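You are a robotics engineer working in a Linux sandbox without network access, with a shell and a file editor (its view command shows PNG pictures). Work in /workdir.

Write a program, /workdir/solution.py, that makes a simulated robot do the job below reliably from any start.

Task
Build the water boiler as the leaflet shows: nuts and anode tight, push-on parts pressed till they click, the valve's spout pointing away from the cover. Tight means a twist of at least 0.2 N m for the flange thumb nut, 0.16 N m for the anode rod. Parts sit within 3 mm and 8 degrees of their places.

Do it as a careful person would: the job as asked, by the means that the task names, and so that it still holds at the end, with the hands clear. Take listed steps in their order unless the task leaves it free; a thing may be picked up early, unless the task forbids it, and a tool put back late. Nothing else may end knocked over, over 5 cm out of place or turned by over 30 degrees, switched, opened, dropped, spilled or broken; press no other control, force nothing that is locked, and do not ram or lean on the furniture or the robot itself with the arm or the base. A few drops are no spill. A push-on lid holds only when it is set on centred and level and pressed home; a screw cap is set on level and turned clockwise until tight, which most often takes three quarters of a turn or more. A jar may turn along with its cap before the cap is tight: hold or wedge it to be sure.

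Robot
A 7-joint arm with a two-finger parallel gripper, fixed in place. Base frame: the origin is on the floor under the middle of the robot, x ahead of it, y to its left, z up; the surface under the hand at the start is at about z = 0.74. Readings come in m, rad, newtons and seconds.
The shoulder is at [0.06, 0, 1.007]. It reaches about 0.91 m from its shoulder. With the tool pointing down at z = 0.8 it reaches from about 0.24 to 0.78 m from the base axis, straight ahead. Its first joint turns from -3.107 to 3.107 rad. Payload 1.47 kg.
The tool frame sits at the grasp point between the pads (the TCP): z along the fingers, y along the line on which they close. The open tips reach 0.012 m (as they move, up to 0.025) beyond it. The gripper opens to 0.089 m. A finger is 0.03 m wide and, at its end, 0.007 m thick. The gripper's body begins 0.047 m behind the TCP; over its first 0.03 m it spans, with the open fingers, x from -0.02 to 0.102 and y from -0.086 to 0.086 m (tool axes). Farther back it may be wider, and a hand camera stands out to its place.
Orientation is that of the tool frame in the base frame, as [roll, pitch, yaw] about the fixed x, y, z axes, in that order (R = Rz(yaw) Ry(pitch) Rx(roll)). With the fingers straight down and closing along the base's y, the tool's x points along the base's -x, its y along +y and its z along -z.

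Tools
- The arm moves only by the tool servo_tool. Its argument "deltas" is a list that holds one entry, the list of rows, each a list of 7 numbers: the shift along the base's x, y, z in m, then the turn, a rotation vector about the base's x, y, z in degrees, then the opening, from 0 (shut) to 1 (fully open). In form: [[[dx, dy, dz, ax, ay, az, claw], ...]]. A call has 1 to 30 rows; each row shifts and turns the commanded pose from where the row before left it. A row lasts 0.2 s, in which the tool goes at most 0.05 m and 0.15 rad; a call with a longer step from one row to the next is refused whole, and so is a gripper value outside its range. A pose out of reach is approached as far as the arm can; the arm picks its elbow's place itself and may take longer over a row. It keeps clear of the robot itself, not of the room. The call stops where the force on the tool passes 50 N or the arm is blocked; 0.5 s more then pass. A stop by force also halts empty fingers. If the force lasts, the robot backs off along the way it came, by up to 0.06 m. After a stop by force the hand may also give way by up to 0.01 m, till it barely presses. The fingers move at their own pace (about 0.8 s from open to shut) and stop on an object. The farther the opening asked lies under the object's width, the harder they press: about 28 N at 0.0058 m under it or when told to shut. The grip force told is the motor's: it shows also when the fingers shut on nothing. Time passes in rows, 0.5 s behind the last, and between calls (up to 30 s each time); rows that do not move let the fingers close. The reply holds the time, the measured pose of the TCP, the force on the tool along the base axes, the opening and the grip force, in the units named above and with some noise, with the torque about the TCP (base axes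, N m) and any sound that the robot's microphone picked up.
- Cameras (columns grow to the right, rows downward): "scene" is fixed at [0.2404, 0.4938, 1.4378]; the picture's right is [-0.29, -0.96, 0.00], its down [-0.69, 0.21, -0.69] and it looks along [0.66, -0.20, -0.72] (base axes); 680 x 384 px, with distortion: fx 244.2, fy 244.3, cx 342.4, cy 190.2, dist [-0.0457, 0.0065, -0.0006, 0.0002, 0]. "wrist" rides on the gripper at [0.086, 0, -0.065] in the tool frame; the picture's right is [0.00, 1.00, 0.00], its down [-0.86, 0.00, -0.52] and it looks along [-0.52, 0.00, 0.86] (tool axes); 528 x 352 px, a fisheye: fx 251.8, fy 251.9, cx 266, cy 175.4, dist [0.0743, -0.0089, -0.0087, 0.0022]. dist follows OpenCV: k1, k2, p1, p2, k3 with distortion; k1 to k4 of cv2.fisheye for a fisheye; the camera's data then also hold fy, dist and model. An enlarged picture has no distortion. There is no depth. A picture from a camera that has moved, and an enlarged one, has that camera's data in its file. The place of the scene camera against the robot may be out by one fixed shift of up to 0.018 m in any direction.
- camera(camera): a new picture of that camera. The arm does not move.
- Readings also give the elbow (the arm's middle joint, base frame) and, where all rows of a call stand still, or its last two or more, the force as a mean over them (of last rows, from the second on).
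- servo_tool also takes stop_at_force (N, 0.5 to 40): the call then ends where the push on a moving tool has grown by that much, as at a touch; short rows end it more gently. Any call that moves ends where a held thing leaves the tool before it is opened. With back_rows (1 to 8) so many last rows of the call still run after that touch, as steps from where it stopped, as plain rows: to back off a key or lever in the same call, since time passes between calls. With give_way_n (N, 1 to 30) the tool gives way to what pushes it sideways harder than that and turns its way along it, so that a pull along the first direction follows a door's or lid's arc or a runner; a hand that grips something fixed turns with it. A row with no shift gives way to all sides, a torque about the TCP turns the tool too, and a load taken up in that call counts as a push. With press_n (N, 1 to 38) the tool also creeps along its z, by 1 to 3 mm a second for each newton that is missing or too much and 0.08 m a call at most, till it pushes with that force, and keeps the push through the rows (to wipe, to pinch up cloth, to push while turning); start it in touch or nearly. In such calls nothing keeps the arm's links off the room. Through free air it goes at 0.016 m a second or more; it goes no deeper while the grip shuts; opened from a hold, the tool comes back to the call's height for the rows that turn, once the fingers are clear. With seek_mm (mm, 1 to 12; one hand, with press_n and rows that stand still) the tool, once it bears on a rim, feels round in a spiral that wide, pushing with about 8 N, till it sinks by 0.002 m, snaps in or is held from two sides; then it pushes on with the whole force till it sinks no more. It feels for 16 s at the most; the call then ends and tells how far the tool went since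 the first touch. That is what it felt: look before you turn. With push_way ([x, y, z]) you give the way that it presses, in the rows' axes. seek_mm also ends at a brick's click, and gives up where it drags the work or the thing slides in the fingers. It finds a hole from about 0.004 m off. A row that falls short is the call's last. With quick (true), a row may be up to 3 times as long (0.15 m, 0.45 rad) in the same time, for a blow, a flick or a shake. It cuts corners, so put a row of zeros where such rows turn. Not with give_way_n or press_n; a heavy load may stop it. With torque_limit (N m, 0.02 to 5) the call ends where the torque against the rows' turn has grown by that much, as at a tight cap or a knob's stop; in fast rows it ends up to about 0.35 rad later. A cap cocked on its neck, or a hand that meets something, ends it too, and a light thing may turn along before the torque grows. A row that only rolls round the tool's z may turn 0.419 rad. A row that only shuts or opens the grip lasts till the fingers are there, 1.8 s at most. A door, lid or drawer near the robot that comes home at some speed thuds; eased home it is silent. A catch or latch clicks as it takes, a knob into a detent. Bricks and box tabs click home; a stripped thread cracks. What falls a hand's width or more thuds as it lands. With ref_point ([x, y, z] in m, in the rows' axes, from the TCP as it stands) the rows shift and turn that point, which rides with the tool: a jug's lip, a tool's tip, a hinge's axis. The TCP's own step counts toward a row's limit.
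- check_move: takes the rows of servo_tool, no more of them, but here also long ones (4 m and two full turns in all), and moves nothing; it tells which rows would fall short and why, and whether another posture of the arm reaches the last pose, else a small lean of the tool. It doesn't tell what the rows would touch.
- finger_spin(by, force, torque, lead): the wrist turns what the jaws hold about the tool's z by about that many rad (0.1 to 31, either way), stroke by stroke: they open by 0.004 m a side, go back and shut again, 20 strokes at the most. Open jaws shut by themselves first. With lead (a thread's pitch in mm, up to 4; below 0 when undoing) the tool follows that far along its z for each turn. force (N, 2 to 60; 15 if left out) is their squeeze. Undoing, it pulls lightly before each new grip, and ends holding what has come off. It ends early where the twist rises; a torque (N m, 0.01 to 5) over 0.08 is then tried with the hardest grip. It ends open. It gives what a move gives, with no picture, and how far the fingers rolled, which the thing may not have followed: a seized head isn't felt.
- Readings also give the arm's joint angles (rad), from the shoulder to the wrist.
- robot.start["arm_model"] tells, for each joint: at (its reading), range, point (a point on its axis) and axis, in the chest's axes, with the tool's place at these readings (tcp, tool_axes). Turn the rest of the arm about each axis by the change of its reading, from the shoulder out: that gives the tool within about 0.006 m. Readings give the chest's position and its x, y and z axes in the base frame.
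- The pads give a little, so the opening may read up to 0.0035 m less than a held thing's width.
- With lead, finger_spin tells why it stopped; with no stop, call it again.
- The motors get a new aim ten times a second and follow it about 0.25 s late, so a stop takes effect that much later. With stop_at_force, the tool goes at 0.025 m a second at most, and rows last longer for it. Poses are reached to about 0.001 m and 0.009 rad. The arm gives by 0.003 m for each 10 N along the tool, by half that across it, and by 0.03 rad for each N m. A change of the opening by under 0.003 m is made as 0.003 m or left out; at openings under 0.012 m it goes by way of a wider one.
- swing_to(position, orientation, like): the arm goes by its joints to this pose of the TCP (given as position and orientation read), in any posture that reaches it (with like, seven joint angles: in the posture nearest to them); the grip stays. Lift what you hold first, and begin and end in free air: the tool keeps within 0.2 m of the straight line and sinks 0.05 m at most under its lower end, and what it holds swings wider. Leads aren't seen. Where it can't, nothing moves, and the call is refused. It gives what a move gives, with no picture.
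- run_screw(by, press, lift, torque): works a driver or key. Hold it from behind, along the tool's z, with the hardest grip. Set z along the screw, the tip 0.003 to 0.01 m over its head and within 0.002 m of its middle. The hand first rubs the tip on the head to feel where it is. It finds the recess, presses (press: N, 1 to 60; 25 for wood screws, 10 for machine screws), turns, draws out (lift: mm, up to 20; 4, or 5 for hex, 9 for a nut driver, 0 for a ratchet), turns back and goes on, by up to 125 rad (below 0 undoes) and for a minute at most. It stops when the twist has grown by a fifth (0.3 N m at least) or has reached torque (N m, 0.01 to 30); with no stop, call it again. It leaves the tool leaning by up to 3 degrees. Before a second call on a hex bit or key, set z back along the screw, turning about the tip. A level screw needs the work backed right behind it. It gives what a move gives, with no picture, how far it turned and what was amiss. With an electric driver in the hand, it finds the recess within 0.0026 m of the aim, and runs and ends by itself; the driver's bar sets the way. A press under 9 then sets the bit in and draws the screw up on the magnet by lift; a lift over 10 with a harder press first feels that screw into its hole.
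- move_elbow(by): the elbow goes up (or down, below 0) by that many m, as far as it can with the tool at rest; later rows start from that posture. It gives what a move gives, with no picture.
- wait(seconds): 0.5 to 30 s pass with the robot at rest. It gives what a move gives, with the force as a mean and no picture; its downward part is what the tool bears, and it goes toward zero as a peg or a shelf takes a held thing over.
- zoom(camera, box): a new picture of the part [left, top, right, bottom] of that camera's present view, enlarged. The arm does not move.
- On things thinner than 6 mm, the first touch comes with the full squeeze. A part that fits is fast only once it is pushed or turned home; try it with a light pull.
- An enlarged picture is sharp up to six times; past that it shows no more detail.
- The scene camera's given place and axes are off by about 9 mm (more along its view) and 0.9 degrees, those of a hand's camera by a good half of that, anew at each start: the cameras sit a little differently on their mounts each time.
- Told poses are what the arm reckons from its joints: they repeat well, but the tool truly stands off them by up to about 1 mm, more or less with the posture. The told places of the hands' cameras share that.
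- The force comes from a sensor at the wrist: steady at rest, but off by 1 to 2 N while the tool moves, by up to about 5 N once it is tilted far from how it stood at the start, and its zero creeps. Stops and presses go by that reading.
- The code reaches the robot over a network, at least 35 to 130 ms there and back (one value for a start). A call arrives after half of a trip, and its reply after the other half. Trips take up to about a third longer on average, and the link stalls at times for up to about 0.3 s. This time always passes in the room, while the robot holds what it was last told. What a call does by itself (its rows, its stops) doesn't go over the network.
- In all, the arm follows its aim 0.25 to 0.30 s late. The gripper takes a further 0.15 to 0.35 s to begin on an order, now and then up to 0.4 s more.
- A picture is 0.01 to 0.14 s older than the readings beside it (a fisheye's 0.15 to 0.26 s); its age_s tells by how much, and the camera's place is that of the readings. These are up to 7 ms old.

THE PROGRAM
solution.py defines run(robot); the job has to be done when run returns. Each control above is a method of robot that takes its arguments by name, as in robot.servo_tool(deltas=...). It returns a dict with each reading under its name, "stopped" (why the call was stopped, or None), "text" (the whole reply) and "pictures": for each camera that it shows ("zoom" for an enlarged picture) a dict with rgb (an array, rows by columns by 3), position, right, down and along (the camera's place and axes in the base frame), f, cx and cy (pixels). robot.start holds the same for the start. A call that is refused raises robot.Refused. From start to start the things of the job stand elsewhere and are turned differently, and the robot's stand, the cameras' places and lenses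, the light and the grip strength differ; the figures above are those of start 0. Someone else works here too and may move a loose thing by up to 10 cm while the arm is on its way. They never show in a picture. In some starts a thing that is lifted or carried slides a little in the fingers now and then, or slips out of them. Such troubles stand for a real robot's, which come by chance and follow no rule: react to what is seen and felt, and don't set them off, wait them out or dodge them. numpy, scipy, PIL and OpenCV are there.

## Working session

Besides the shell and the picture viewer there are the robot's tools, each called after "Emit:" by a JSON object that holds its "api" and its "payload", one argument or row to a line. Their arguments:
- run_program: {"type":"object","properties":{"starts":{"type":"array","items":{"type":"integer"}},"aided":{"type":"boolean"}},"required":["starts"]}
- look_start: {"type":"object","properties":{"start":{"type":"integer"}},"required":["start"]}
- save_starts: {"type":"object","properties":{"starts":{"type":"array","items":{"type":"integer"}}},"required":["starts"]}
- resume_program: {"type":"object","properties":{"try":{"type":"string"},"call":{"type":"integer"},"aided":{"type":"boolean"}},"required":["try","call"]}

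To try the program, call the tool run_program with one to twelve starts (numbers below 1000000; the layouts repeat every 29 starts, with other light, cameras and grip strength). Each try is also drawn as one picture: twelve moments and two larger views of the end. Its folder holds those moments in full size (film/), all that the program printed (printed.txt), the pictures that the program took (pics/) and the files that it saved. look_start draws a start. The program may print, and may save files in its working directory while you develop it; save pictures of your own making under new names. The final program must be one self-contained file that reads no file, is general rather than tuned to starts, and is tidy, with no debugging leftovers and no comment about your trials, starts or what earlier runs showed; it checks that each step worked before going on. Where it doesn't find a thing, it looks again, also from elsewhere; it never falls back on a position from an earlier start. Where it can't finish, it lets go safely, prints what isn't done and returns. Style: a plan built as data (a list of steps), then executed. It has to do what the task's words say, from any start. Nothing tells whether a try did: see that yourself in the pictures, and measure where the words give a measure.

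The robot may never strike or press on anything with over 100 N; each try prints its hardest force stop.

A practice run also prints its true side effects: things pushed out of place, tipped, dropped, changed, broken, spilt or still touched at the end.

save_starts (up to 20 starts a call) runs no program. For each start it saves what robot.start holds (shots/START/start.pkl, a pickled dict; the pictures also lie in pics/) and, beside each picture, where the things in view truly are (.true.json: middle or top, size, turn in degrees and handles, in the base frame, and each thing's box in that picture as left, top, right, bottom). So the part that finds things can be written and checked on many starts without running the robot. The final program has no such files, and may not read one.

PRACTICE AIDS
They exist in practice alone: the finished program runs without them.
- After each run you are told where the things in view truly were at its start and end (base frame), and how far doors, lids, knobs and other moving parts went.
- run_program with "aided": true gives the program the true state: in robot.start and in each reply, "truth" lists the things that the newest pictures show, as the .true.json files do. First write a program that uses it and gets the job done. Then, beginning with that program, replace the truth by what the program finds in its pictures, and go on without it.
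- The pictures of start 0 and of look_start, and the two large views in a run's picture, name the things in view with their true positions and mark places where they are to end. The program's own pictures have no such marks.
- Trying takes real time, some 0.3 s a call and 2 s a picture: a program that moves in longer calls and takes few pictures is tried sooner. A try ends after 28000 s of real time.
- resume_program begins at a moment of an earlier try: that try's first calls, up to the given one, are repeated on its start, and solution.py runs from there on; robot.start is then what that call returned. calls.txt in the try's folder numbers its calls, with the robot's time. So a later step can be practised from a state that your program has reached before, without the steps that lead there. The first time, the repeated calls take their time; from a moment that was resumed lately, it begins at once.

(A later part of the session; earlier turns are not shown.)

```bash
cd /workdir && sed -n 330,520p src/80_build.py; sed -n 78,90p src/62_study.py
```

```text
    def has_clicked(self):
        return self.arm.clicks > self.clicks_before

    def press(self):
        """Presses straight down, harder and harder, till the part clicks or slides in the fingers."""
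        arm, start, aside = self.arm, self.arm.pose[2, 3], np.zeros(2)
        for _ in range(20):
            if self.has_clicked() or arm.push[2] > HARDEST_PRESS or start - arm.pose[2, 3] > (4 if self.held else 12) * MM:
                break
            yielding = (arm.push * GIVE)[:2]
            arm.nudge(np.r_[yielding, -np.clip((HARDEST_PRESS - arm.push[2]) / 5, 1.3, 2.5) * MM])
            aside = np.zeros(2) if arm.stopped else aside + yielding
        arm.nudge(np.r_[-aside, max(arm.push[2], 0) * GIVE[2]])
        arm.relax()

    def come_over(self, thing, height, opening):
        """Brings the tool over a part in its place; returns its pose with the tips that high over the part's foot."""
        arm, relief = self.arm, self.scene.relief(thing)
        tips, outward = apply(thing.pose, height * UP), self.polar(thing.middle)[1]
        tools = [shift(*tips) @ hand_down(outward + yaw * DEG) @ shift(z=-tip_depth(opening)) for yaw in range(-150, 151, 15)]
        tools.sort(key=lambda tool: min(relief.crowding(tool, opening), 9) + 0.3 * norm(turn_between(arm.pose, tool)))
        tool = next((tool for tool in tools if arm.kinematics.solve(shift(z=0.04) @ tool) is not None), None)
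        if tool is None:
            raise Trouble(f"the {thing.kind} is out of reach")
        arm.fingers(opening)
        self.travel(shift(z=0.04) @ tool)
        arm.weigh()
        return tool

    def looks_home(self, step, thing):
        """Looks from where the hand is whether a part sits as it should in the end."""
        tank, home = self.scene.tank, step.pose(step.home, self.turn_on_tank(step, thing.pose))
        self.arm.fingers(max(self.arm.opening, 0.05))
        seat = self.look_at_tank(step, [(thing.shape, thing.pose)])
        picture, others = self.arm.look(ball(thing.middle, thing.shape.reach + 0.025)), [(tank.shape, seat)]
        thing.pose, axes = seat @ home, turn(z=heading(thing.middle - picture.eye))
        pose, share = fit_shape([picture], thing.shape, thing.pose, (0.02, 1, 5, 2, 2, 4), axes, others)
        trust = trust_from(share, colour_match([picture], thing.shape, pose, others))
        return trust > 0.3 and abs(pose[2, 3] - thing.pose[2, 3]) < 3 * MM and tilt(pose) < 6 * DEG

    def height_on_place(self, step, thing):
        """Studies a part that was last seen near its place; returns how high it sits there, or infinity if it does not."""
        tank = self.scene.tank

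        def foot():
            return (inverse(tank.pose) @ thing.pose)[:3, 3] / MM

        if thing.pose is None or norm(foot()[:2] - step.place) > 20:
            return np.inf
        yaw = self.turn_on_tank(step, thing.pose)
        thing.pose, *seeds = (tank.pose @ step.pose(height, yaw) for height in (step.captive, step.entry, step.loose, step.home))
        is_on = self.study(thing, *seeds) and norm(foot()[:2] - step.place) < 6 and tilt(thing.pose) < 8 * DEG
        return foot()[2] if is_on else np.inf

    def spout_error(self, step, thing):
        """Looks from above by how much the valve on its pipe is turned from where it should point."""
        picture = self.view_closely(thing, 0, 0)
        if not picture:
            raise Trouble("the valve cannot be seen from above")
        pose = self.look_at_tank(step, [(thing.shape, thing.pose)]) @ step.pose(step.loose)
        pose = fit_shape([picture], Shape(*thing.shape.solids[:2]), pose, (1, 1, 3, 0, 0, 0))[0]
        error = spout_turn(picture, pose)
        thing.pose = pose @ turn(z=error)
        return error

    def align(self, step, thing):
        """Turns the valve by its cap till the spout points away from the cover."""
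        arm, cap = self.arm, head_of(thing.kind)
        for _ in range(3):
            error = self.spout_error(step, thing)
            if abs(error) < 2.5 * DEG:
                return
            arm.move(self.come_over(thing, cap.high - 0.01, 2 * cap.radius + 0.012), step=0.005, stop_at_force=7)
            arm.fingers(2 * cap.radius - SQUEEZE)
            arm.move(arm.aim @ turn(z=error), free=False, torque_limit=0.3)
            arm.fingers(2 * cap.radius + RELEASE_GAP)
            self.leave(thing)

    def screw(self, step, thing):
        """Tightens in half turns about the middle of the wrist's range; near its ends the elbow is forced aside."""
        arm, head = self.arm, head_of(thing.kind)
        opening = 2 * head.radius + 0.012
        arm.move(self.come_over(thing, head.high - 0.009, opening), step=0.005, stop_at_force=7)
        for _ in range(round(2 * (step.loose - step.home) / step.pitch) + 10):
            arm.rows([np.r_[0, 0, 0, 0, 0, (arm.joints[6] / DEG + 90) / 12]] * 12)
            arm.call("finger_spin", by=3.1, lead=step.pitch, torque=step.torque)
            is_off, is_tight = arm.width < 2 * head.radius - 3 * MM, "rose to the torque" in (arm.stopped or "")
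            arm.lose_aim()
            arm.fingers(opening)
            if is_off:
                raise Trouble(f"the {step.part} is not on its thread")
            if is_tight:
                return
        raise Trouble(f"the {step.part} did not get tight")

    def press_home(self, thing):
        """Presses on a part in its place with the finger tips; returns whether it clicked."""
        height, opening = PRESS_SPOTS.get(thing.kind, (2 * thing.shape.middle[2], 0.0))
        if thing.kind == "cover" and not self.scene.of_kind("knob"):
            height, opening = BESIDE_KNOB
        self.come_over(thing, height + 3 * MM, opening)
        self.lower(0.053)
        self.press()
        self.leave(thing)
        return self.has_clicked()

    def secure(self):
        """Presses the push-on parts once more, the newest first, for as long as one is heard to be loose."""
        arm, tank = self.arm, self.scene.tank
        for step in reversed(self.pushed_on):
            if arm.clicks < len(self.pushed_on) - self.loose:
                self.clicks_before = arm.clicks
                self.press_home(Thing(step.part, SHAPES[step.part], tank.pose @ step.pose(step.home)))
        self.loose = max(len(self.pushed_on) - arm.clicks, 0)

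    def put_on(self, step, thing):
        """Takes a part to its place and lets it go there, pressing it home first where the grip is fit for that."""
        if step.part == "cover":
            self.clear_round_tank(step)
        target = self.fetch(step, thing)
        self.clicks_before = self.arm.clicks
        entered = self.insert(step, target)
        if entered and step.fastening == "click" and not step.has_spout and tilt(self.arm.pose) > 155 * DEG:
            self.press()
        self.release()
        self.leave(thing)
        if not entered and not step.has_entered(self.height_on_place(step, thing)):
            raise Trouble(f"the {step.part} is caught on its way")

    def attempt(self, step, thing, afresh):
        """One go at a step. A part that is on its place already is left there, unless it is to be put on afresh."""
        scene = self.scene
        if not scene.tank.trust and not self.locate(scene.tank):
            raise Trouble("the tank was not found")
        if not step.has_entered(self.height_on_place(step, thing)) or afresh:
            self.put_on(step, thing)
        if step.has_spout:
            self.align(step, thing)
        if step.fastening == "screw":
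            self.screw(step, thing)
            self.leave(thing)
        elif step.fastening == "click" and not self.has_clicked() and not self.press_home(thing):
            raise Trouble(f"the {step.part} did not click")
        if not self.looks_home(step, thing) and self.height_on_place(step, thing) > step.home + 3.5:
            self.clicks_before = self.arm.clicks
            raise Trouble(f"the {step.part} does not sit as it should")
        if step.has_spout and abs(self.spout_error(step, thing)) > 6 * DEG:
            raise Trouble("the spout does not point away from the cover")
        if step.fastening == "click":
            self.pushed_on.append(step)
        scene.things.remove(thing)
        scene.tank.shape = scene.tank.shape.joined(thing.shape, step.pose(step.home, self.turn_on_tank(step, thing.pose)))

    def persist(self, name, action):
        """Repeats an action till it goes through, or till the troubles get too many; returns whether it went through."""
        troubles = []
        while len(troubles) < ATTEMPTS and all(troubles.count(trouble) < SAME_TROUBLES for trouble in troubles):
            try:
                action(len(troubles))
                return True
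            except Exception as trouble:
                print(f"{name}: {trouble}.")
                troubles.append(str(trouble))
                self.recover()
        return False

    def build(self, step):
        thing = max(self.scene.of_kind(step.part), key=lambda t: t.trust)
        return self.persist(step.part, lambda count: self.attempt(step, thing, afresh=count % 3 == 2))


def run(robot):
    builder, steps = Builder(robot), list(PLAN)
    if builder.persist("survey", lambda count: builder.survey(count * 7 * DEG)):
        while steps and builder.build(steps[0]):
            print(f"The {steps.pop(0).part} is in place.")
    is_secure = builder.persist("last check", lambda count: builder.secure()) and not builder.loose
    builder.back_off()
    undone = [step.part for step in steps] + ["pressing in a part that has popped loose"] * (not is_secure)
    print("Not done: " + ", ".join(undone) if undone else "The boiler is built.")
    rotations = Rotation.random(800, 0).as_matrix()
    middles = centre + chance.normal(0, 0.01 + 0.15 * shape.reach, (800, 3))
    worth = judge(rotations, middles)
    for count, size in zip(np.geomspace(300, 40, 60).astype(int), np.geomspace(0.3, 0.02, 60)):
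        kept = np.argsort(-worth)[:count]
        rotations, middles, worth = rotations[kept], middles[kept], worth[kept]
        steps = chance.normal(0, size, (count, 6)) * (chance.random((count, 6)) < 0.6)
        turned, shifted = rotations @ Rotation.from_rotvec(steps[:, :3] * [1.5, 1.5, 4]).as_matrix(), middles + 0.7 * shape.reach * steps[:, 3:]
        new_worth = judge(turned, shifted)
        better = new_worth > worth
        rotations[better], middles[better], worth[better] = turned[better], shifted[better], new_worth[better]
    poses = []
    for k in np.argsort(-worth):
```

```bash
cd /workdir && cat src/00_head.py; awk 'length>132{print FILENAME": "FNR": "length}' src/*.py | wc -l
```

```text
"""Builds the water boiler of the leaflet with a 7-joint arm, a gripper and its wrist camera.

Things are found by their colours, measured by fitting their shapes to the edges in the
pictures, and measured again in the fingers before they are put in their places.
Poses are 4 x 4 matrices in metres; the sizes of shapes are written in millimetres.
"""
import copy
import functools
import itertools
from dataclasses import dataclass, field

import cv2
import numpy as np
from scipy import ndimage
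from scipy.optimize import least_squares
from scipy.spatial.transform import Rotation

MM = 0.001
DEG = np.pi / 180
UP = np.array([0.0, 0.0, 1.0])
TABLE_Z = 0.74


class Trouble(Exception):
    """A step did not go as planned."""


# ---------------------------------------------------------------- poses

def unit(v):
    v = np.asarray(v, float)
    return v / (np.linalg.norm(v, axis=-1, keepdims=True) + 1e-12)


def norm(v):
    return np.linalg.norm(v, axis=-1)


def wrap(angle):
    return (angle + np.pi) % (2 * np.pi) - np.pi


def heading(v):
    return np.arctan2(v[1], v[0])


def level(angle):
    """The level unit vector with this heading."""
    return np.array([np.cos(angle), np.sin(angle), 0.0])


def pose_of(position=(0, 0, 0), rotation=None):
    pose = np.eye(4)
    pose[:3, 3] = position
    if rotation is not None:
        pose[:3, :3] = rotation
    return pose


def shift(x=0.0, y=0.0, z=0.0):
    return pose_of((x, y, z))


def turn(x=0.0, y=0.0, z=0.0):
    return pose_of(rotation=cv2.Rodrigues(np.array([x, y, z], float))[0])


def turn_about(point, rotation_vector):
    return shift(*point) @ turn(*rotation_vector) @ shift(*-np.asarray(point))


def inverse(pose):
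    return pose_of(-pose[:3, :3].T @ pose[:3, 3], pose[:3, :3].T)


def apply(pose, points):
    return np.asarray(points) @ pose[:3, :3].T + pose[:3, 3]


def turn_between(start, end):
    """The rotation vector, in the base frame, that turns one pose into the other."""
    return Rotation.from_matrix(end[:3, :3] @ start[:3, :3].T).as_rotvec()


def angle_between(a, b):
    return np.arccos(np.clip(unit(a) @ unit(b), -1, 1))


def swing_onto(a, b):
    """The smallest rotation vector that takes direction a to direction b."""
    return unit(np.cross(a, b)) * angle_between(a, b)


def tilt(pose):
    """The angle of the pose's axis from upright."""
    return angle_between(pose[:3, 2], UP)


def summit(points):
    """The middle of the highest points."""
    return points[points[:, 2] > points[:, 2].max() - MM].mean(0)


def standing_at(x, y, z=TABLE_Z, yaw=0.0):
    return shift(x, y, z) @ turn(z=yaw)


9
```

```bash
cd /workdir && awk 'length>132{print FILENAME": "FNR": "$0}' src/*.py
```

```text
src/62_study.py: 85:         turned, shifted = rotations @ Rotation.from_rotvec(steps[:, :3] * [1.5, 1.5, 4]).as_matrix(), middles + 0.7 * shape.reach * steps[:, 3:]
src/70_plan.py: 132:         costs = [self.cost_at(target, grip, width + RELEASE_GAP, self.headroom) + 0.002 * k for k, target in enumerate(self.targets)]
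src/75_pilot.py: 68:         poses, cost = min((self.route(joints, bulge, relief, by_joints) for bulge in (0, -0.1, 0.1, -0.2)), key=lambda route: route[1])
src/75_pilot.py: 125:             thing.pose = standing_at(*apply(arm.pose @ self.grip, thing.shape.middle)[:2]) @ resting(thing.shape, RESTS[thing.kind][0])
src/75_pilot.py: 168:             tool = shift(*centre) @ hand_down(self.polar(centre)[1] + yaw * DEG, lean * DEG) @ shift(*-apply(arm.mount, [0, -0.2 * far, far]))
src/75_pilot.py: 173:         mount, pose, trust = fit_mount(views, scene.tank.shape, scene.tank.pose, arm.told_mount) if len(views) > 2 else (None, None, 0)
src/80_build.py: 95:         if np.isfinite(self.scene.relief(thing).crowding(tool, self.span + RELEASE_GAP)) and self.arm.kinematics.solve(tool) is not None:
src/80_build.py: 112:             from_head = inverse(shift(*apply(lying, head_of(thing.kind).high * UP) + 0.03 * UP) @ hand_down(np.pi, 50 * DEG)) @ lying
src/80_build.py: 139:             (relief.room(skin + share * way, margin) < -3 * MM).mean() * weight for share in (0.3, 1) for margin, weight in ((2, 9), (20, 1))))
```

```bash
cd /workdir && python3 - <<'E'
from ed import *
sub('src/62_study.py',
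("""        turned, shifted = rotations @ Rotation.from_rotvec(steps[:, :3] * [1.5, 1.5, 4]).as_matrix(), middles + 0.7 * shape.reach * steps[:, 3:]
""",
"""        turned = rotations @ Rotation.from_rotvec(steps[:, :3] * [1.5, 1.5, 4]).as_matrix()
        shifted = middles + 0.7 * shape.reach * steps[:, 3:]
"""))
sub('src/70_plan.py',
("""        costs = [self.cost_at(target, grip, width + RELEASE_GAP, self.headroom) + 0.002 * k for k, target in enumerate(self.targets)]
""",
"""        costs = [self.cost_at(target, grip, width + RELEASE_GAP, self.headroom) + 0.002 * k
                 for k, target in enumerate(self.targets)]
"""))
sub('src/75_pilot.py',
("""        poses, cost = min((self.route(joints, bulge, relief, by_joints) for bulge in (0, -0.1, 0.1, -0.2)), key=lambda route: route[1])
""",
"""        routes = (self.route(joints, bulge, relief, by_joints) for bulge in (0, -0.1, 0.1, -0.2))
        poses, cost = min(routes, key=lambda route: route[1])
"""),
("""            thing.pose = standing_at(*apply(arm.pose @ self.grip, thing.shape.middle)[:2]) @ resting(thing.shape, RESTS[thing.kind][0])
""",
"""            under_hand = standing_at(*apply(arm.pose @ self.grip, thing.shape.middle)[:2])
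            thing.pose = under_hand @ resting(thing.shape, RESTS[thing.kind][0])
"""),
("""            tool = shift(*centre) @ hand_down(self.polar(centre)[1] + yaw * DEG, lean * DEG) @ shift(*-apply(arm.mount, [0, -0.2 * far, far]))
""",
"""            attitude = hand_down(self.polar(centre)[1] + yaw * DEG, lean * DEG)
            tool = shift(*centre) @ attitude @ shift(*-apply(arm.mount, [0, -0.2 * far, far]))
"""),
("""        mount, pose, trust = fit_mount(views, scene.tank.shape, scene.tank.pose, arm.told_mount) if len(views) > 2 else (None, None, 0)
        if trust < 0.55:
""",
"""        if len(views) < 3:
            raise Trouble("the tank cannot be seen from enough sides")
        mount, pose, trust = fit_mount(views, scene.tank.shape, scene.tank.pose, arm.told_mount)
        if trust < 0.55:
"""))
sub('src/80_build.py',
("""        if np.isfinite(self.scene.relief(thing).crowding(tool, self.span + RELEASE_GAP)) and self.arm.kinematics.solve(tool) is not None:
""",
"""        has_room = np.isfinite(self.scene.relief(thing).crowding(tool, self.span + RELEASE_GAP))
        if has_room and self.arm.kinematics.solve(tool) is not None:
"""),
("""            from_head = inverse(shift(*apply(lying, head_of(thing.kind).high * UP) + 0.03 * UP) @ hand_down(np.pi, 50 * DEG)) @ lying
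""",
"""            over_head = apply(lying, head_of(thing.kind).high * UP) + 0.03 * UP
            from_head = inverse(shift(*over_head) @ hand_down(np.pi, 50 * DEG)) @ lying
"""),
("""        top, goal = summit(skin), np.r_[self.scene.free_spots(thing)[0], TABLE_Z]
        ways = sorted((0.05 * level(angle * DEG) for angle in range(0, 360, 20)), key=lambda way: 5 * norm(top + way - goal) + sum(
            (relief.room(skin + share * way, margin) < -3 * MM).mean() * weight for share in (0.3, 1) for margin, weight in ((2, 9), (20, 1))))
""",
"""        top, goal = summit(skin), np.r_[self.scene.free_spots(thing)[0], TABLE_Z]

        def hindrance(way):
            return 5 * norm(top + way - goal) + sum((relief.room(skin + share * way, margin) < -3 * MM).mean() * weight
                                                    for share in (0.3, 1) for margin, weight in ((2, 9), (20, 1)))

        ways = sorted((0.05 * level(angle * DEG) for angle in range(0, 360, 20)), key=hindrance)
"""))
E
cat src/*.py > solution.py; python3 -c "import ast;ast.parse(open('solution.py').read())"; awk 'length>132{print FILENAME": "FNR": "length}' src/*.py; cat ex/rep253.py; ls keep | tail -14
```

```text
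exec(open('dev.py').read())
d=sys.argv[1]; D,sc,pc=replay_survey(d)
print(D['corners'])
for t in sc.things: print(t.kind,None if t.pose is None else t.middle.round(3),round(t.trust,2), None if t.pose is None else round(float(sc.inland[tuple(cell_of(t.middle))]),3))
pickle.dump(D,open('data/s%s.pkl'%d[-3:],'wb'))
calls=[l.split() for l in open(d+'/calls.txt')]
a,b=int(sys.argv[2]),int(sys.argv[3])
for c in calls:
    n=int(c[0])
    if c[-1]=='zoom' and a<n<b: p=pc(n); print(n,c[1],round(p.f),p.tool[:3,3].round(3),p.tool[:3,2].round(2))
047_start262
047_start263
048_start250
048_start251
048_start252
048_start253
048_start254
048_start255
048_start256
048_start257
048_start259
048_start260
048_start261
048_start264
```

```bash
cd /workdir && rm -rf src_053 && cp -r src src_053 && md5sum solution.py
```

```text
18f1bf7cefa70812479a1455a9916e4f  solution.py
```

Emit:
{"api": "run_program", "payload": {
  "starts": [294,311]
}}

```text
start 294: the program ran to its end; ended at 2549 s after 1272 calls; force stops 1, the hardest at 55 N; side effects: none; picture: runs/053_start294/film.png
truly, at the start (base frame, m): boiler tank middle [0.419, 0.453, 0.812], turned -56.0 degrees; flange gasket middle [0.394, 0.14, 0.746], turned 162.0 degrees; heating element middle [0.615, 0.06, 0.794], turned -68.0 degrees; insulating bush middle [0.148, 0.782, 0.746], turned -1.0 degrees; insulating bush middle [0.272, 0.301, 0.746], turned 47.0 degrees; insulating bush middle [0.172, 0.365, 0.746], turned 32.0 degrees; insulating bush middle [0.145, 0.52, 0.746], turned -69.0 degrees; red pipe collar middle [0.046, 0.516, 0.745], turned 67.0 degrees; blue pipe collar middle [0.172, 0.632, 0.745], turned -41.0 degrees; flange thumb nut middle [0.69, 0.262, 0.747], turned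 -139.0 degrees; flange thumb nut middle [0.726, 0.126, 0.747], turned 130.0 degrees; flange thumb nut middle [0.487, 0.17, 0.747], turned -15.0 degrees; flange thumb nut middle [0.53, 0.225, 0.747], turned 39.0 degrees; rod thermostat middle [0.659, 0.372, 0.759], turned -165.0 degrees; terminal cover middle [0.253, 0.693, 0.779], turned -44.0 degrees; thermostat knob middle [0.099, 0.464, 0.749], turned -117.0 degrees
truly, at the end (base frame, m): boiler tank middle [0.419, 0.453, 0.812], turned -56.0 degrees; red pipe collar middle [0.528, 0.379, 0.845], turned 58.0 degrees; blue pipe collar middle [0.445, 0.324, 0.845], turned -85.0 degrees; terminal cover middle [0.38, 0.511, 0.879], turned -56.0 degrees; thermostat knob middle [0.38, 0.511, 0.929], turned -158.0 degrees; anode cap middle [0.464, 0.421, 0.853], turned 60.0 degrees; pilot lens middle [0.398, 0.376, 0.853], turned -64.0 degrees; safety valve middle [0.449, 0.318, 0.882], turned -57.0 degrees; pipe end cap middle [0.528, 0.379, 0.868], turned 22.0 degrees; rod holder middle [0.608, 0.231, 0.785], turned -45.0 degrees; element holder middle [0.615, 0.06, 0.777], turned -68.0 degrees
The gasket is in place.
The element is in place.
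The bush is in place.
The bush is in place.
The bush is in place.
The bush is in place.
The nut is in place.
The nut is in place.
The nut is in place.
The nut is in place.
The anode is in place.
The thermostat is in place.
The anode cap is in place.
The cover is in place.
The lamp is in place.
The knob is in place.
The blue collar is in place.
The red collar is in place.
The pipe cap is in place.
The valve is in place.
The boiler is built.

start 311: the program ran to its end; ended at 2406 s after 1227 calls; force stops 0; side effects: none; picture: runs/053_start311/film.png
truly, at the start (base frame, m): boiler tank middle [0.429, 0.355, 0.812], turned -43.0 degrees; flange gasket middle [0.651, 0.357, 0.746], turned 94.0 degrees; heating element middle [0.631, -0.019, 0.794], turned -49.0 degrees; insulating bush middle [0.015, 0.623, 0.746], turned 28.0 degrees; insulating bush middle [0.251, 0.31, 0.746], turned -159.0 degrees; insulating bush middle [0.046, 0.524, 0.746], turned 123.0 degrees; insulating bush middle [0.058, 0.678, 0.746], turned 13.0 degrees; red pipe collar middle [0.159, 0.536, 0.745], turned 78.0 degrees; blue pipe collar middle [0.112, 0.613, 0.745], turned 12.0 degrees; flange thumb nut middle [0.797, 0.209, 0.747], turned -81.0 degrees; flange thumb nut middle [0.351, 0.235, 0.747], turned 160.0 degrees; flange thumb nut middle [0.482, 0.143, 0.747], turned -43.0 degrees; flange thumb nut middle [0.566, 0.124, 0.747], turned 13.0 degrees; rod thermostat middle [0.568, 0.47, 0.759], turned -127.0 degrees; terminal cover middle [0.341, 0.622, 0.779], turned -40.0 degrees; thermostat knob middle [0.188, 0.439, 0.749], turned 159.0 degrees
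truly, at the end (base frame, m): boiler tank middle [0.429, 0.354, 0.812], turned -43.0 degrees; red pipe collar middle [0.553, 0.309, 0.845], turned 94.0 degrees; blue pipe collar middle [0.485, 0.235, 0.845], turned -44.0 degrees; terminal cover middle [0.378, 0.402, 0.879], turned -43.0 degrees; thermostat knob middle [0.378, 0.402, 0.929], turned 116.0 degrees; anode cap middle [0.481, 0.334, 0.853], turned 63.0 degrees; pilot lens middle [0.427, 0.275, 0.853], turned -4.0 degrees; safety valve middle [0.491, 0.23, 0.882], turned -42.0 degrees; pipe end cap middle [0.553, 0.309, 0.868], turned -178.0 degrees; rod holder middle [0.68, 0.199, 0.785], turned -43.0 degrees; element holder middle [0.631, -0.019, 0.777], turned -49.0 degrees
The gasket is in place.
The element is in place.
The bush is in place.
The bush is in place.
bush: the fingers did not close on the bush as they should.
The bush is in place.
The bush is in place.
The nut is in place.
The nut is in place.
The nut is in place.
The nut is in place.
The anode is in place.
The thermostat is in place.
The anode cap is in place.
The cover is in place.
The lamp is in place.
The knob is in place.
The blue collar is in place.
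The red collar is in place.
The pipe cap is in place.
The valve is in place.
The boiler is built.
```

```bash
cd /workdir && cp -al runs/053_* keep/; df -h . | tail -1
```

```text
/dev/vda        252G   23G   60G  28% /
```

Emit:
{"api": "run_program", "payload": {
  "starts": [295,296,297,298,299,300,301,302,303,318]
}}

```text
start 295: the program ran to its end; ended at 2394 s after 1219 calls; force stops 0; side effects: none; picture: runs/054_start295/film.png
truly, at the start (base frame, m): boiler tank middle [0.477, 0.067, 0.812], turned -86.0 degrees; flange gasket middle [0.318, -0.149, 0.746], turned 163.0 degrees; heating element middle [0.367, -0.358, 0.794], turned -93.0 degrees; insulating bush middle [0.455, 0.408, 0.746], turned -165.0 degrees; insulating bush middle [0.321, 0.176, 0.746], turned -101.0 degrees; insulating bush middle [0.41, 0.441, 0.746], turned -42.0 degrees; insulating bush middle [0.278, 0.39, 0.746], turned -150.0 degrees; red pipe collar middle [0.612, 0.173, 0.745], turned -158.0 degrees; blue pipe collar middle [0.296, 0.285, 0.745], turned -158.0 degrees; flange thumb nut middle [0.64, -0.122, 0.747], turned -172.0 degrees; flange thumb nut middle [0.635, -0.05, 0.747], turned -157.0 degrees; flange thumb nut middle [0.327, 0.033, 0.747], turned -58.0 degrees; flange thumb nut middle [0.61, -0.422, 0.747], turned -91.0 degrees; rod thermostat middle [0.469, -0.248, 0.759], turned -89.0 degrees; terminal cover middle [0.589, 0.351, 0.779], turned -116.0 degrees; thermostat knob middle [0.327, 0.125, 0.749], turned 143.0 degrees
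truly, at the end (base frame, m): boiler tank middle [0.477, 0.067, 0.812], turned -86.0 degrees; red pipe collar middle [0.535, -0.052, 0.845], turned -138.0 degrees; blue pipe collar middle [0.435, -0.058, 0.845], turned 118.0 degrees; terminal cover middle [0.472, 0.137, 0.879], turned -176.0 degrees; thermostat knob middle [0.472, 0.137, 0.929], turned -2.0 degrees; anode cap middle [0.5, 0.016, 0.853], turned 37.0 degrees; pilot lens middle [0.42, 0.011, 0.853], turned -79.0 degrees; safety valve middle [0.435, -0.066, 0.882], turned -88.0 degrees; pipe end cap middle [0.535, -0.052, 0.868], turned -13.0 degrees; rod holder middle [0.531, -0.23, 0.785], turned -88.0 degrees; element holder middle [0.367, -0.358, 0.777], turned -93.0 degrees
The gasket is in place.
The element is in place.
The bush is in place.
The bush is in place.
The bush is in place.
The bush is in place.
The nut is in place.
The nut is in place.
The nut is in place.
The nut is in place.
The anode is in place.
The thermostat is in place.
The anode cap is in place.
The cover is in place.
The lamp is in place.
The knob is in place.
The blue collar is in place.
The red collar is in place.
The pipe cap is in place.
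The valve is in place.
The boiler is built.

start 296: the program ran to its end; ended at 2578 s after 1321 calls; force stops 0; side effects: none; picture: runs/054_start296/film.png
truly, at the start (base frame, m): boiler tank middle [0.457, 0.309, 0.812], turned -52.0 degrees; flange gasket middle [0.585, -0.032, 0.746], turned -85.0 degrees; heating element middle [0.654, -0.133, 0.794], turned -58.0 degrees; insulating bush middle [0.397, 0.169, 0.746], turned 170.0 degrees; insulating bush middle [0.322, 0.498, 0.746], turned 9.0 degrees; insulating bush middle [0.161, 0.45, 0.746], turned 169.0 degrees; insulating bush middle [0.295, 0.752, 0.746], turned -36.0 degrees; red pipe collar middle [0.153, 0.556, 0.745], turned -114.0 degrees; blue pipe collar middle [0.045, 0.621, 0.745], turned 85.0 degrees; flange thumb nut middle [0.517, 0.055, 0.747], turned -39.0 degrees; flange thumb nut middle [0.773, 0.105, 0.747], turned 127.0 degrees; flange thumb nut middle [0.411, 0.088, 0.747], turned 52.0 degrees; flange thumb nut middle [0.822, -0.011, 0.747], turned -146.0 degrees; rod thermostat middle [0.604, 0.389, 0.759], turned -100.0 degrees; terminal cover middle [0.39, 0.654, 0.779], turned 48.0 degrees; thermostat knob middle [0.21, 0.601, 0.749], turned 25.0 degrees
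truly, at the end (base frame, m): boiler tank middle [0.457, 0.309, 0.812], turned -52.0 degrees; red pipe collar middle [0.573, 0.244, 0.845], turned -165.0 degrees; blue pipe collar middle [0.493, 0.182, 0.845], turned 80.0 degrees; terminal cover middle [0.414, 0.364, 0.879], turned 36.0 degrees; thermostat knob middle [0.414, 0.364, 0.929], turned -11.0 degrees; anode cap middle [0.505, 0.281, 0.853], turned 57.0 degrees; pilot lens middle [0.442, 0.231, 0.853], turned -17.0 degrees; safety valve middle [0.499, 0.177, 0.882], turned -52.0 degrees; pipe end cap middle [0.572, 0.244, 0.868], turned 142.0 degrees; rod holder middle [0.68, 0.115, 0.785], turned -52.0 degrees
The gasket is in place.
The element is in place.
The bush is in place.
The bush is in place.
The bush is in place.
The bush is in place.
The nut is in place.
The nut is in place.
The nut is in place.
The nut is in place.
The anode is in place.
The thermostat is in place.
The anode cap is in place.
The cover is in place.
The lamp is in place.
The knob is in place.
The blue collar is in place.
The red collar is in place.
pipe cap: the fingers did not close on the pipe cap as they should.
The pipe cap is in place.
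The valve is in place.
The boiler is built.

start 297: the program ran to its end; ended at 2706 s after 1424 calls; force stops 0; side effects: none; picture: runs/054_start297/film.png
truly, at the start (base frame, m): boiler tank middle [0.501, 0.052, 0.812], turned -95.0 degrees; flange gasket middle [0.583, -0.29, 0.746], turned 132.0 degrees; heating element middle [0.3, -0.368, 0.794], turned -95.0 degrees; insulating bush middle [0.65, 0.162, 0.746], turned 111.0 degrees; insulating bush middle [0.397, 0.207, 0.746], turned -104.0 degrees; insulating bush middle [0.312, 0.226, 0.746], turned 117.0 degrees; insulating bush middle [0.416, 0.248, 0.746], turned 98.0 degrees; red pipe collar middle [0.316, 0.03, 0.745], turned 105.0 degrees; blue pipe collar middle [0.398, 0.303, 0.745], turned -47.0 degrees; flange thumb nut middle [0.335, -0.049, 0.747], turned -56.0 degrees; flange thumb nut middle [0.654, -0.324, 0.747], turned -105.0 degrees; flange thumb nut middle [0.281, -0.253, 0.747], turned 64.0 degrees; flange thumb nut middle [0.294, -0.175, 0.747], turned -69.0 degrees; rod thermostat middle [0.423, -0.31, 0.759], turned 96.0 degrees; terminal cover middle [0.567, 0.316, 0.779], turned -81.0 degrees; thermostat knob middle [0.329, 0.283, 0.749], turned 23.0 degrees
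truly, at the end (base frame, m): boiler tank middle [0.5, 0.052, 0.812], turned -95.0 degrees; red pipe collar middle [0.538, -0.074, 0.845], turned 85.0 degrees; blue pipe collar middle [0.439, -0.064, 0.845], turned -38.0 degrees; terminal cover middle [0.507, 0.122, 0.879], turned -95.0 degrees; thermostat knob middle [0.507, 0.122, 0.929], turned -12.0 degrees; anode cap middle [0.515, -0.001, 0.853], turned 157.0 degrees; pilot lens middle [0.436, 0.006, 0.853], turned -95.0 degrees; safety valve middle [0.439, -0.072, 0.882], turned -95.0 degrees; pipe end cap middle [0.539, -0.074, 0.868], turned -40.0 degrees; rod holder middle [0.498, -0.252, 0.785], turned -96.0 degrees; element holder middle [0.3, -0.368, 0.777], turned -95.0 degrees
The gasket is in place.
The element is in place.
The bush is in place.
The bush is in place.
The bush is in place.
The bush is in place.
The nut is in place.
The nut is in place.
The nut is in place.
The nut is in place.
The anode is in place.
thermostat: the thermostat is not in the fingers.
The thermostat is in place.
The anode cap is in place.
The cover is in place.
The lamp is in place.
The knob is in place.
The blue collar is in place.
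The red collar is in place.
pipe cap: the pipe cap is not in the fingers.
The pipe cap is in place.
The valve is in place.
The boiler is built.

start 298: the program ran to its end; ended at 2238 s after 1119 calls; force stops 0; side effects: none; picture: runs/054_start298/film.png
truly, at the start (base frame, m): boiler tank middle [0.602, 0.026, 0.812], turned 96.0 degrees; flange gasket middle [0.534, -0.445, 0.746], turned 47.0 degrees; heating element middle [0.359, -0.444, 0.794], turned -98.0 degrees; insulating bush middle [0.403, 0.31, 0.746], turned -52.0 degrees; insulating bush middle [0.319, 0.426, 0.746], turned 27.0 degrees; insulating bush middle [0.321, 0.565, 0.746], turned -136.0 degrees; insulating bush middle [0.455, 0.139, 0.746], turned -5.0 degrees; red pipe collar middle [0.36, 0.224, 0.745], turned 13.0 degrees; blue pipe collar middle [0.728, 0.306, 0.745], turned -125.0 degrees; flange thumb nut middle [0.355, -0.054, 0.747], turned -20.0 degrees; flange thumb nut middle [0.454, 0.062, 0.747], turned -9.0 degrees; flange thumb nut middle [0.327, 0.045, 0.747], turned -94.0 degrees; flange thumb nut middle [0.341, -0.105, 0.747], turned 176.0 degrees; rod thermostat middle [0.831, -0.388, 0.759], turned 43.0 degrees; terminal cover middle [0.562, 0.297, 0.779], turned -97.0 degrees; thermostat knob middle [0.506, 0.502, 0.749], turned -87.0 degrees
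truly, at the end (base frame, m): boiler tank middle [0.602, 0.027, 0.812], turned 96.0 degrees; red pipe collar middle [0.539, 0.142, 0.845], turned -52.0 degrees; blue pipe collar middle [0.638, 0.154, 0.845], turned -149.0 degrees; terminal cover middle [0.61, -0.043, 0.879], turned -85.0 degrees; thermostat knob middle [0.61, -0.043, 0.929], turned -140.0 degrees; anode cap middle [0.577, 0.076, 0.853], turned -52.0 degrees; pilot lens middle [0.656, 0.085, 0.853], turned 84.0 degrees; safety valve middle [0.638, 0.161, 0.882], turned 95.0 degrees; pipe end cap middle [0.539, 0.142, 0.868], turned 29.0 degrees; water boiler leaflet middle [0.832, 0.004, 0.873], turned -88.0 degrees
The gasket is in place.
The element is in place.
The bush is in place.
The bush is in place.
The bush is in place.
The bush is in place.
The nut is in place.
The nut is in place.
The nut is in place.
The nut is in place.
The anode is in place.
The thermostat is in place.
The anode cap is in place.
The cover is in place.
The lamp is in place.
The knob is in place.
The blue collar is in place.
The red collar is in place.
The pipe cap is in place.
The valve is in place.
The boiler is built.

start 299: the program ran to its end; ended at 2499 s after 1225 calls; force stops 0; side effects: none; picture: runs/054_start299/film.png
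truly, at the start (base frame, m): boiler tank middle [0.394, 0.362, 0.812], turned -52.0 degrees; flange gasket middle [0.427, 0.069, 0.746], turned 40.0 degrees; heating element middle [0.54, -0.043, 0.794], turned -45.0 degrees; insulating bush middle [0.248, 0.286, 0.746], turned 76.0 degrees; insulating bush middle [0.074, 0.52, 0.746], turned -167.0 degrees; insulating bush middle [0.138, 0.694, 0.746], turned 5.0 degrees; insulating bush middle [0.214, 0.477, 0.746], turned -40.0 degrees; red pipe collar middle [0.075, 0.671, 0.745], turned 61.0 degrees; blue pipe collar middle [0.157, 0.319, 0.745], turned -173.0 degrees; flange thumb nut middle [0.516, 0.062, 0.747], turned -96.0 degrees; flange thumb nut middle [0.653, 0.266, 0.747], turned -174.0 degrees; flange thumb nut middle [0.753, 0.161, 0.747], turned -30.0 degrees; flange thumb nut middle [0.314, 0.168, 0.747], turned 9.0 degrees; rod thermostat middle [0.744, 0.034, 0.759], turned -165.0 degrees; terminal cover middle [0.285, 0.618, 0.779], turned -59.0 degrees; thermostat knob middle [0.038, 0.618, 0.749], turned -49.0 degrees
truly, at the end (base frame, m): boiler tank middle [0.393, 0.362, 0.812], turned -52.0 degrees; red pipe collar middle [0.508, 0.297, 0.845], turned 69.0 degrees; blue pipe collar middle [0.429, 0.236, 0.845], turned 134.0 degrees; terminal cover middle [0.35, 0.417, 0.879], turned -52.0 degrees; thermostat knob middle [0.35, 0.418, 0.928], turned -101.0 degrees; anode cap middle [0.441, 0.333, 0.853], turned -94.0 degrees; pilot lens middle [0.378, 0.284, 0.853], turned -37.0 degrees; safety valve middle [0.434, 0.229, 0.882], turned -53.0 degrees; pipe end cap middle [0.508, 0.296, 0.868], turned 142.0 degrees; rod holder middle [0.584, 0.171, 0.785], turned -50.0 degrees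; element holder middle [0.54, -0.043, 0.777], turned -45.0 degrees
The gasket is in place.
The element is in place.
The bush is in place.
The bush is in place.
The bush is in place.
The bush is in place.
The nut is in place.
The nut is in place.
The nut is in place.
The nut is in place.
The anode is in place.
The thermostat is in place.
The anode cap is in place.
The cover is in place.
The lamp is in place.
The knob is in place.
The blue collar is in place.
The red collar is in place.
The pipe cap is in place.
The valve is in place.
The boiler is built.

start 300: the program ran to its end; ended at 2906 s after 1493 calls; force stops 0; side effects: none; picture: runs/054_start300/film.png
truly, at the start (base frame, m): boiler tank middle [0.44, -0.071, 0.812], turned 21.0 degrees; flange gasket middle [0.374, -0.269, 0.746], turned -82.0 degrees; heating element middle [0.56, -0.527, 0.787], turned 165.0 degrees; insulating bush middle [0.25, 0.098, 0.746], turned 65.0 degrees; insulating bush middle [0.438, 0.311, 0.746], turned -130.0 degrees; insulating bush middle [0.339, 0.233, 0.746], turned 107.0 degrees; insulating bush middle [0.312, 0.41, 0.746], turned 63.0 degrees; red pipe collar middle [0.417, 0.391, 0.745], turned 63.0 degrees; blue pipe collar middle [0.256, 0.423, 0.745], turned -120.0 degrees; flange thumb nut middle [0.457, -0.362, 0.747], turned -27.0 degrees; flange thumb nut middle [0.708, -0.295, 0.747], turned -124.0 degrees; flange thumb nut middle [0.371, -0.382, 0.747], turned 4.0 degrees; flange thumb nut middle [0.289, -0.301, 0.747], turned -13.0 degrees; rod thermostat middle [0.595, -0.222, 0.759], turned -65.0 degrees; terminal cover middle [0.472, 0.215, 0.779], turned -175.0 degrees; thermostat knob middle [0.266, 0.313, 0.749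], turned 129.0 degrees
truly, at the end (base frame, m): boiler tank middle [0.441, -0.072, 0.812], turned 21.0 degrees; red pipe collar middle [0.537, 0.018, 0.845], turned -113.0 degrees; blue pipe collar middle [0.573, -0.076, 0.845], turned 56.0 degrees; terminal cover middle [0.376, -0.096, 0.879], turned 110.0 degrees; thermostat knob middle [0.376, -0.096, 0.928], turned 43.0 degrees; anode cap middle [0.483, -0.035, 0.853], turned 171.0 degrees; pilot lens middle [0.511, -0.11, 0.853], turned 19.0 degrees; safety valve middle [0.58, -0.073, 0.882], turned 20.0 degrees; pipe end cap middle [0.538, 0.018, 0.868], turned -42.0 degrees; rod holder middle [0.539, -0.319, 0.785], turned -84.0 degrees; water boiler leaflet middle [0.774, 0.123, 0.873], turned -82.0 degrees
The gasket is in place.
The element is in place.
The bush is in place.
The bush is in place.
The bush is in place.
The bush is in place.
The nut is in place.
The nut is in place.
The nut is in place.
The nut is in place.
The anode is in place.
The thermostat is in place.
The anode cap is in place.
The cover is in place.
The lamp is in place.
The knob is in place.
The blue collar is in place.
The red collar is in place.
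The pipe cap is in place.
The valve is in place.
The boiler is built.

start 301: the program ran to its end; ended at 2623 s after 1307 calls; force stops 0; side effects: none; picture: runs/054_start301/film.png
truly, at the start (base frame, m): boiler tank middle [0.437, -0.014, 0.812], turned 4.0 degrees; flange gasket middle [0.366, -0.174, 0.746], turned -28.0 degrees; heating element middle [0.345, -0.419, 0.794], turned -91.0 degrees; insulating bush middle [0.651, -0.006, 0.746], turned 55.0 degrees; insulating bush middle [0.603, 0.164, 0.746], turned -133.0 degrees; insulating bush middle [0.33, 0.141, 0.746], turned -29.0 degrees; insulating bush middle [0.484, 0.134, 0.746], turned 63.0 degrees; red pipe collar middle [0.372, 0.402, 0.745], turned -41.0 degrees; blue pipe collar middle [0.528, 0.42, 0.745], turned 137.0 degrees; flange thumb nut middle [0.308, -0.27, 0.747], turned -89.0 degrees; flange thumb nut middle [0.392, -0.267, 0.747], turned -123.0 degrees; flange thumb nut middle [0.257, -0.452, 0.747], turned -95.0 degrees; flange thumb nut middle [0.431, -0.483, 0.747], turned -96.0 degrees; rod thermostat middle [0.631, -0.275, 0.759], turned 47.0 degrees; terminal cover middle [0.513, 0.285, 0.779], turned 166.0 degrees; thermostat knob middle [0.659, 0.488, 0.749], turned -177.0 degrees
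truly, at the end (base frame, m): boiler tank middle [0.434, -0.014, 0.812], turned 5.0 degrees; red pipe collar middle [0.552, 0.045, 0.845], turned -172.0 degrees; blue pipe collar middle [0.56, -0.054, 0.845], turned -143.0 degrees; terminal cover middle [0.365, -0.02, 0.879], turned 94.0 degrees; thermostat knob middle [0.365, -0.02, 0.928], turned -159.0 degrees; anode cap middle [0.485, 0.01, 0.853], turned -47.0 degrees; pilot lens middle [0.491, -0.07, 0.853], turned -40.0 degrees; safety valve middle [0.568, -0.054, 0.882], turned 6.0 degrees; pipe end cap middle [0.552, 0.045, 0.868], turned -62.0 degrees; rod holder middle [0.522, -0.272, 0.785], turned -91.0 degrees; water boiler leaflet middle [0.81, 0.056, 0.873], turned -83.0 degrees
The gasket is in place.
The element is in place.
bush: the bush is not in the fingers.
The bush is in place.
The bush is in place.
The bush is in place.
The bush is in place.
The nut is in place.
The nut is in place.
The nut is in place.
The nut is in place.
The anode is in place.
The thermostat is in place.
The anode cap is in place.
The cover is in place.
The lamp is in place.
The knob is in place.
The blue collar is in place.
The red collar is in place.
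pipe cap: the pipe cap is not in the fingers.
The pipe cap is in place.
The valve is in place.
The boiler is built.

start 302: the program ran to its end; ended at 2439 s after 1228 calls; force stops 0; side effects: none; picture: runs/054_start302/film.png
truly, at the start (base frame, m): boiler tank middle [0.506, 0.128, 0.812], turned -91.0 degrees; flange gasket middle [0.7, -0.177, 0.746], turned -84.0 degrees; heating element middle [0.408, -0.315, 0.794], turned -87.0 degrees; insulating bush middle [0.629, 0.271, 0.746], turned 151.0 degrees; insulating bush middle [0.328, 0.401, 0.746], turned -41.0 degrees; insulating bush middle [0.277, 0.462, 0.746], turned -57.0 degrees; insulating bush middle [0.439, 0.41, 0.746], turned 18.0 degrees; red pipe collar middle [0.372, 0.623, 0.745], turned 37.0 degrees; blue pipe collar middle [0.613, 0.523, 0.745], turned 95.0 degrees; flange thumb nut middle [0.507, -0.226, 0.747], turned 0.0 degrees; flange thumb nut middle [0.334, 0.005, 0.747], turned 4.0 degrees; flange thumb nut middle [0.641, -0.353, 0.747], turned -141.0 degrees; flange thumb nut middle [0.55, -0.428, 0.747], turned 23.0 degrees; rod thermostat middle [0.526, -0.283, 0.759], turned 116.0 degrees; terminal cover middle [0.658, 0.422, 0.779], turned 102.0 degrees; thermostat knob middle [0.408, 0.344, 0.749], turned -27.0 degrees
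truly, at the end (base frame, m): boiler tank middle [0.506, 0.128, 0.812], turned -90.0 degrees; red pipe collar middle [0.556, 0.005, 0.845], turned 7.0 degrees; blue pipe collar middle [0.455, 0.006, 0.845], turned 49.0 degrees; terminal cover middle [0.507, 0.198, 0.879], turned 91.0 degrees; thermostat knob middle [0.507, 0.198, 0.929], turned -73.0 degrees; anode cap middle [0.526, 0.076, 0.853], turned 90.0 degrees; pilot lens middle [0.446, 0.076, 0.853], turned -84.0 degrees; safety valve middle [0.455, -0.001, 0.882], turned -92.0 degrees; pipe end cap middle [0.555, 0.005, 0.868], turned 21.0 degrees; rod holder middle [0.575, -0.158, 0.785], turned -74.0 degrees; element holder middle [0.408, -0.315, 0.777], turned -87.0 degrees
The gasket is in place.
The element is in place.
The bush is in place.
The bush is in place.
The bush is in place.
The bush is in place.
The nut is in place.
The nut is in place.
The nut is in place.
The nut is in place.
The anode is in place.
The thermostat is in place.
The anode cap is in place.
The cover is in place.
The lamp is in place.
The knob is in place.
The blue collar is in place.
The red collar is in place.
The pipe cap is in place.
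The valve is in place.
The boiler is built.

start 303: the program ran to its end; ended at 2860 s after 1469 calls; force stops 0; side effects: none; picture: runs/054_start303/film.png
truly, at the start (base frame, m): boiler tank middle [0.433, 0.348, 0.812], turned -43.0 degrees; flange gasket middle [0.476, 0.089, 0.746], turned 67.0 degrees; heating element middle [0.757, -0.002, 0.794], turned -57.0 degrees; insulating bush middle [0.4, 0.211, 0.746], turned -151.0 degrees; insulating bush middle [0.595, 0.425, 0.746], turned 31.0 degrees; insulating bush middle [0.223, 0.492, 0.746], turned 101.0 degrees; insulating bush middle [0.33, 0.512, 0.746], turned 118.0 degrees; red pipe collar middle [0.249, 0.731, 0.745], turned -53.0 degrees; blue pipe collar middle [0.177, 0.414, 0.745], turned -32.0 degrees; flange thumb nut middle [0.284, 0.279, 0.747], turned -144.0 degrees; flange thumb nut middle [0.36, 0.17, 0.747], turned -116.0 degrees; flange thumb nut middle [0.704, 0.264, 0.747], turned -1.0 degrees; flange thumb nut middle [0.79, 0.251, 0.747], turned 132.0 degrees; rod thermostat middle [0.54, 0.154, 0.759], turned -145.0 degrees; terminal cover middle [0.433, 0.668, 0.779], turned 132.0 degrees; thermostat knob middle [0.106, 0.598, 0.749], turned 163.0 degrees
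truly, at the end (base frame, m): boiler tank middle [0.432, 0.348, 0.812], turned -43.0 degrees; red pipe collar middle [0.555, 0.302, 0.845], turned -88.0 degrees; blue pipe collar middle [0.488, 0.229, 0.845], turned -14.0 degrees; terminal cover middle [0.381, 0.395, 0.879], turned 137.0 degrees; thermostat knob middle [0.381, 0.395, 0.929], turned 133.0 degrees; anode cap middle [0.484, 0.327, 0.853], turned -68.0 degrees; pilot lens middle [0.43, 0.269, 0.853], turned 29.0 degrees; safety valve middle [0.494, 0.224, 0.882], turned -42.0 degrees; pipe end cap middle [0.556, 0.302, 0.868], turned 63.0 degrees; rod holder middle [0.689, 0.196, 0.785], turned -42.0 degrees
The gasket is in place.
element: the element is not in the fingers.
The element is in place.
The bush is in place.
The bush is in place.
The bush is in place.
The bush is in place.
The nut is in place.
The nut is in place.
The nut is in place.
The nut is in place.
The anode is in place.
The thermostat is in place.
anode cap: the anode cap is not in the fingers.
The anode cap is in place.
The cover is in place.
The lamp is in place.
The knob is in place.
The blue collar is in place.
The red collar is in place.
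The pipe cap is in place.
The valve is in place.
The boiler is built.

start 318: the program ran to its end; ended at 2460 s after 1254 calls; force stops 0; side effects: none; picture: runs/054_start318/film.png
truly, at the start (base frame, m): boiler tank middle [0.364, 0.358, 0.812], turned -43.0 degrees; flange gasket middle [0.47, 0.117, 0.746], turned -159.0 degrees; heating element middle [0.642, 0.018, 0.794], turned -58.0 degrees; insulating bush middle [0.224, 0.206, 0.746], turned 167.0 degrees; insulating bush middle [0.425, 0.551, 0.746], turned 88.0 degrees; insulating bush middle [0.287, 0.265, 0.746], turned -139.0 degrees; insulating bush middle [0.356, 0.555, 0.746], turned -160.0 degrees; red pipe collar middle [0.242, 0.286, 0.745], turned 46.0 degrees; blue pipe collar middle [0.064, 0.735, 0.745], turned 138.0 degrees; flange thumb nut middle [0.46, 0.472, 0.747], turned -114.0 degrees; flange thumb nut middle [0.558, 0.379, 0.747], turned -21.0 degrees; flange thumb nut middle [0.52, 0.18, 0.747], turned 40.0 degrees; flange thumb nut middle [0.818, 0.173, 0.747], turned 76.0 degrees; rod thermostat middle [0.319, 0.152, 0.759], turned -109.0 degrees; terminal cover middle [0.2, 0.582, 0.779], turned -141.0 degrees; thermostat knob middle [-0.026, 0.494, 0.749], turned 76.0 degrees
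truly, at the end (base frame, m): boiler tank middle [0.364, 0.358, 0.812], turned -43.0 degrees; red pipe collar middle [0.487, 0.312, 0.845], turned -55.0 degrees; blue pipe collar middle [0.42, 0.238, 0.845], turned 95.0 degrees; terminal cover middle [0.313, 0.405, 0.879], turned -131.0 degrees; thermostat knob middle [0.313, 0.405, 0.929], turned 104.0 degrees; anode cap middle [0.416, 0.337, 0.853], turned -122.0 degrees; pilot lens middle [0.361, 0.278, 0.853], turned -51.0 degrees; safety valve middle [0.426, 0.233, 0.882], turned -43.0 degrees; pipe end cap middle [0.488, 0.312, 0.868], turned -64.0 degrees; rod holder middle [0.615, 0.201, 0.785], turned -43.0 degrees; element holder middle [0.642, 0.018, 0.777], turned -58.0 degrees
The gasket is in place.
The element is in place.
The bush is in place.
The bush is in place.
The bush is in place.
The bush is in place.
The nut is in place.
The nut is in place.
The nut is in place.
The nut is in place.
The anode is in place.
The thermostat is in place.
The anode cap is in place.
The cover is in place.
The lamp is in place.
The knob is in place.
The blue collar is in place.
The red collar is in place.
The pipe cap is in place.
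The valve is in place.
The boiler is built.
```

```bash
cd /workdir && cp -al runs/054_* keep/; md5sum solution.py; ls runs/054_start303 runs/054_start303/film; grep -n "PLAN" -A32 src/70_plan.py | sed -n 1,60p; grep -n "force" runs/053_start294/calls.txt | grep -iv stop_at | head -5; head -3 runs/053_start294/calls.txt
```

```text
18f1bf7cefa70812479a1455a9916e4f  solution.py
runs/054_start303:
calls.txt
film
film.png
pics
printed.txt
solution.py

runs/054_start303/film:
00_0s.png
01_48s.png
02_145s.png
03_228s.png
04_453s.png
05_709s.png
06_987s.png
07_1225s.png
08_1688s.png
09_2079s.png
10_2694s.png
11_2860s.png
28:PLAN = [
29-    Step("gasket", FLANGE, 106, 103, 100, 100),
30-    Step("element", FLANGE, 113, 66, 43, 43, turns=4),
31-    *[Step("bush", stud, 144, 137, 116, 116) for stud in STUDS],
32-    *[Step("nut", stud, 144, 139, 135, 128, "screw", torque=0.3, pitch=1.25) for stud in STUDS],
33-    Step("anode", ANODE_BOSS, 107, 75, 44, 33.5, "screw", torque=0.25, pitch=1.75),
34-    Step("thermostat", FLANGE, 137.5, 90, 54.5, 53.5, "click"),
35-    Step("anode cap", ANODE_BOSS, 122.5, 112, 101, 100, "click"),
36-    Step("cover", FLANGE, 191, 108, 101, 100, "click", turns=4),
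37-    Step("lamp", LAMP_HOLDER, 110, 105, 101, 100.5, "click"),
38-    Step("knob", FLANGE, 191, 185, 181, 180, "click"),
39-    Step("blue collar", COLD_PIPE, 134, 132.5, 100, 100),
40-    Step("red collar", HOT_PIPE, 134, 132.5, 100, 100),
41-    Step("pipe cap", HOT_PIPE, 134, 126, 116.5, 115.5, "click"),
42-    Step("valve", COLD_PIPE, 134, 124, 119, 114, "click", turns=1),
43-]
44-HOVER = 22   # mm over the entry, where a part and its place are measured
45-
46-# The solids that a part is held by, if not its first one.
47-HANDLES = {"element": [1, 2], "anode": [1], "thermostat": [1], "cover": [1], "lamp": [0, 1], "valve": [0, 1]}
48-# Height and opening at which the finger tips press on parts that have something standing in their middle.
49-PRESS_SPOTS = {"thermostat": (0.105, 0.015), "cover": (0.078, 0.02)}
50-BESIDE_KNOB = (0.0645, 0.058)
51-RINGS = {"gasket", "bush", "blue collar", "red collar"}   # these fit either way up
52-
53-
54-def head_of(kind):
55-    """The topmost solid that a part is held by."""
56-    return SHAPES[kind].solids[HANDLES.get(kind, [0])[-1]]
57-
58-
59-# ---------------------------------------------------------------- choosing a grasp
60-
1 6.8 s servo_tool
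2 8.6 s servo_tool
3 10.4 s move_elbow
```

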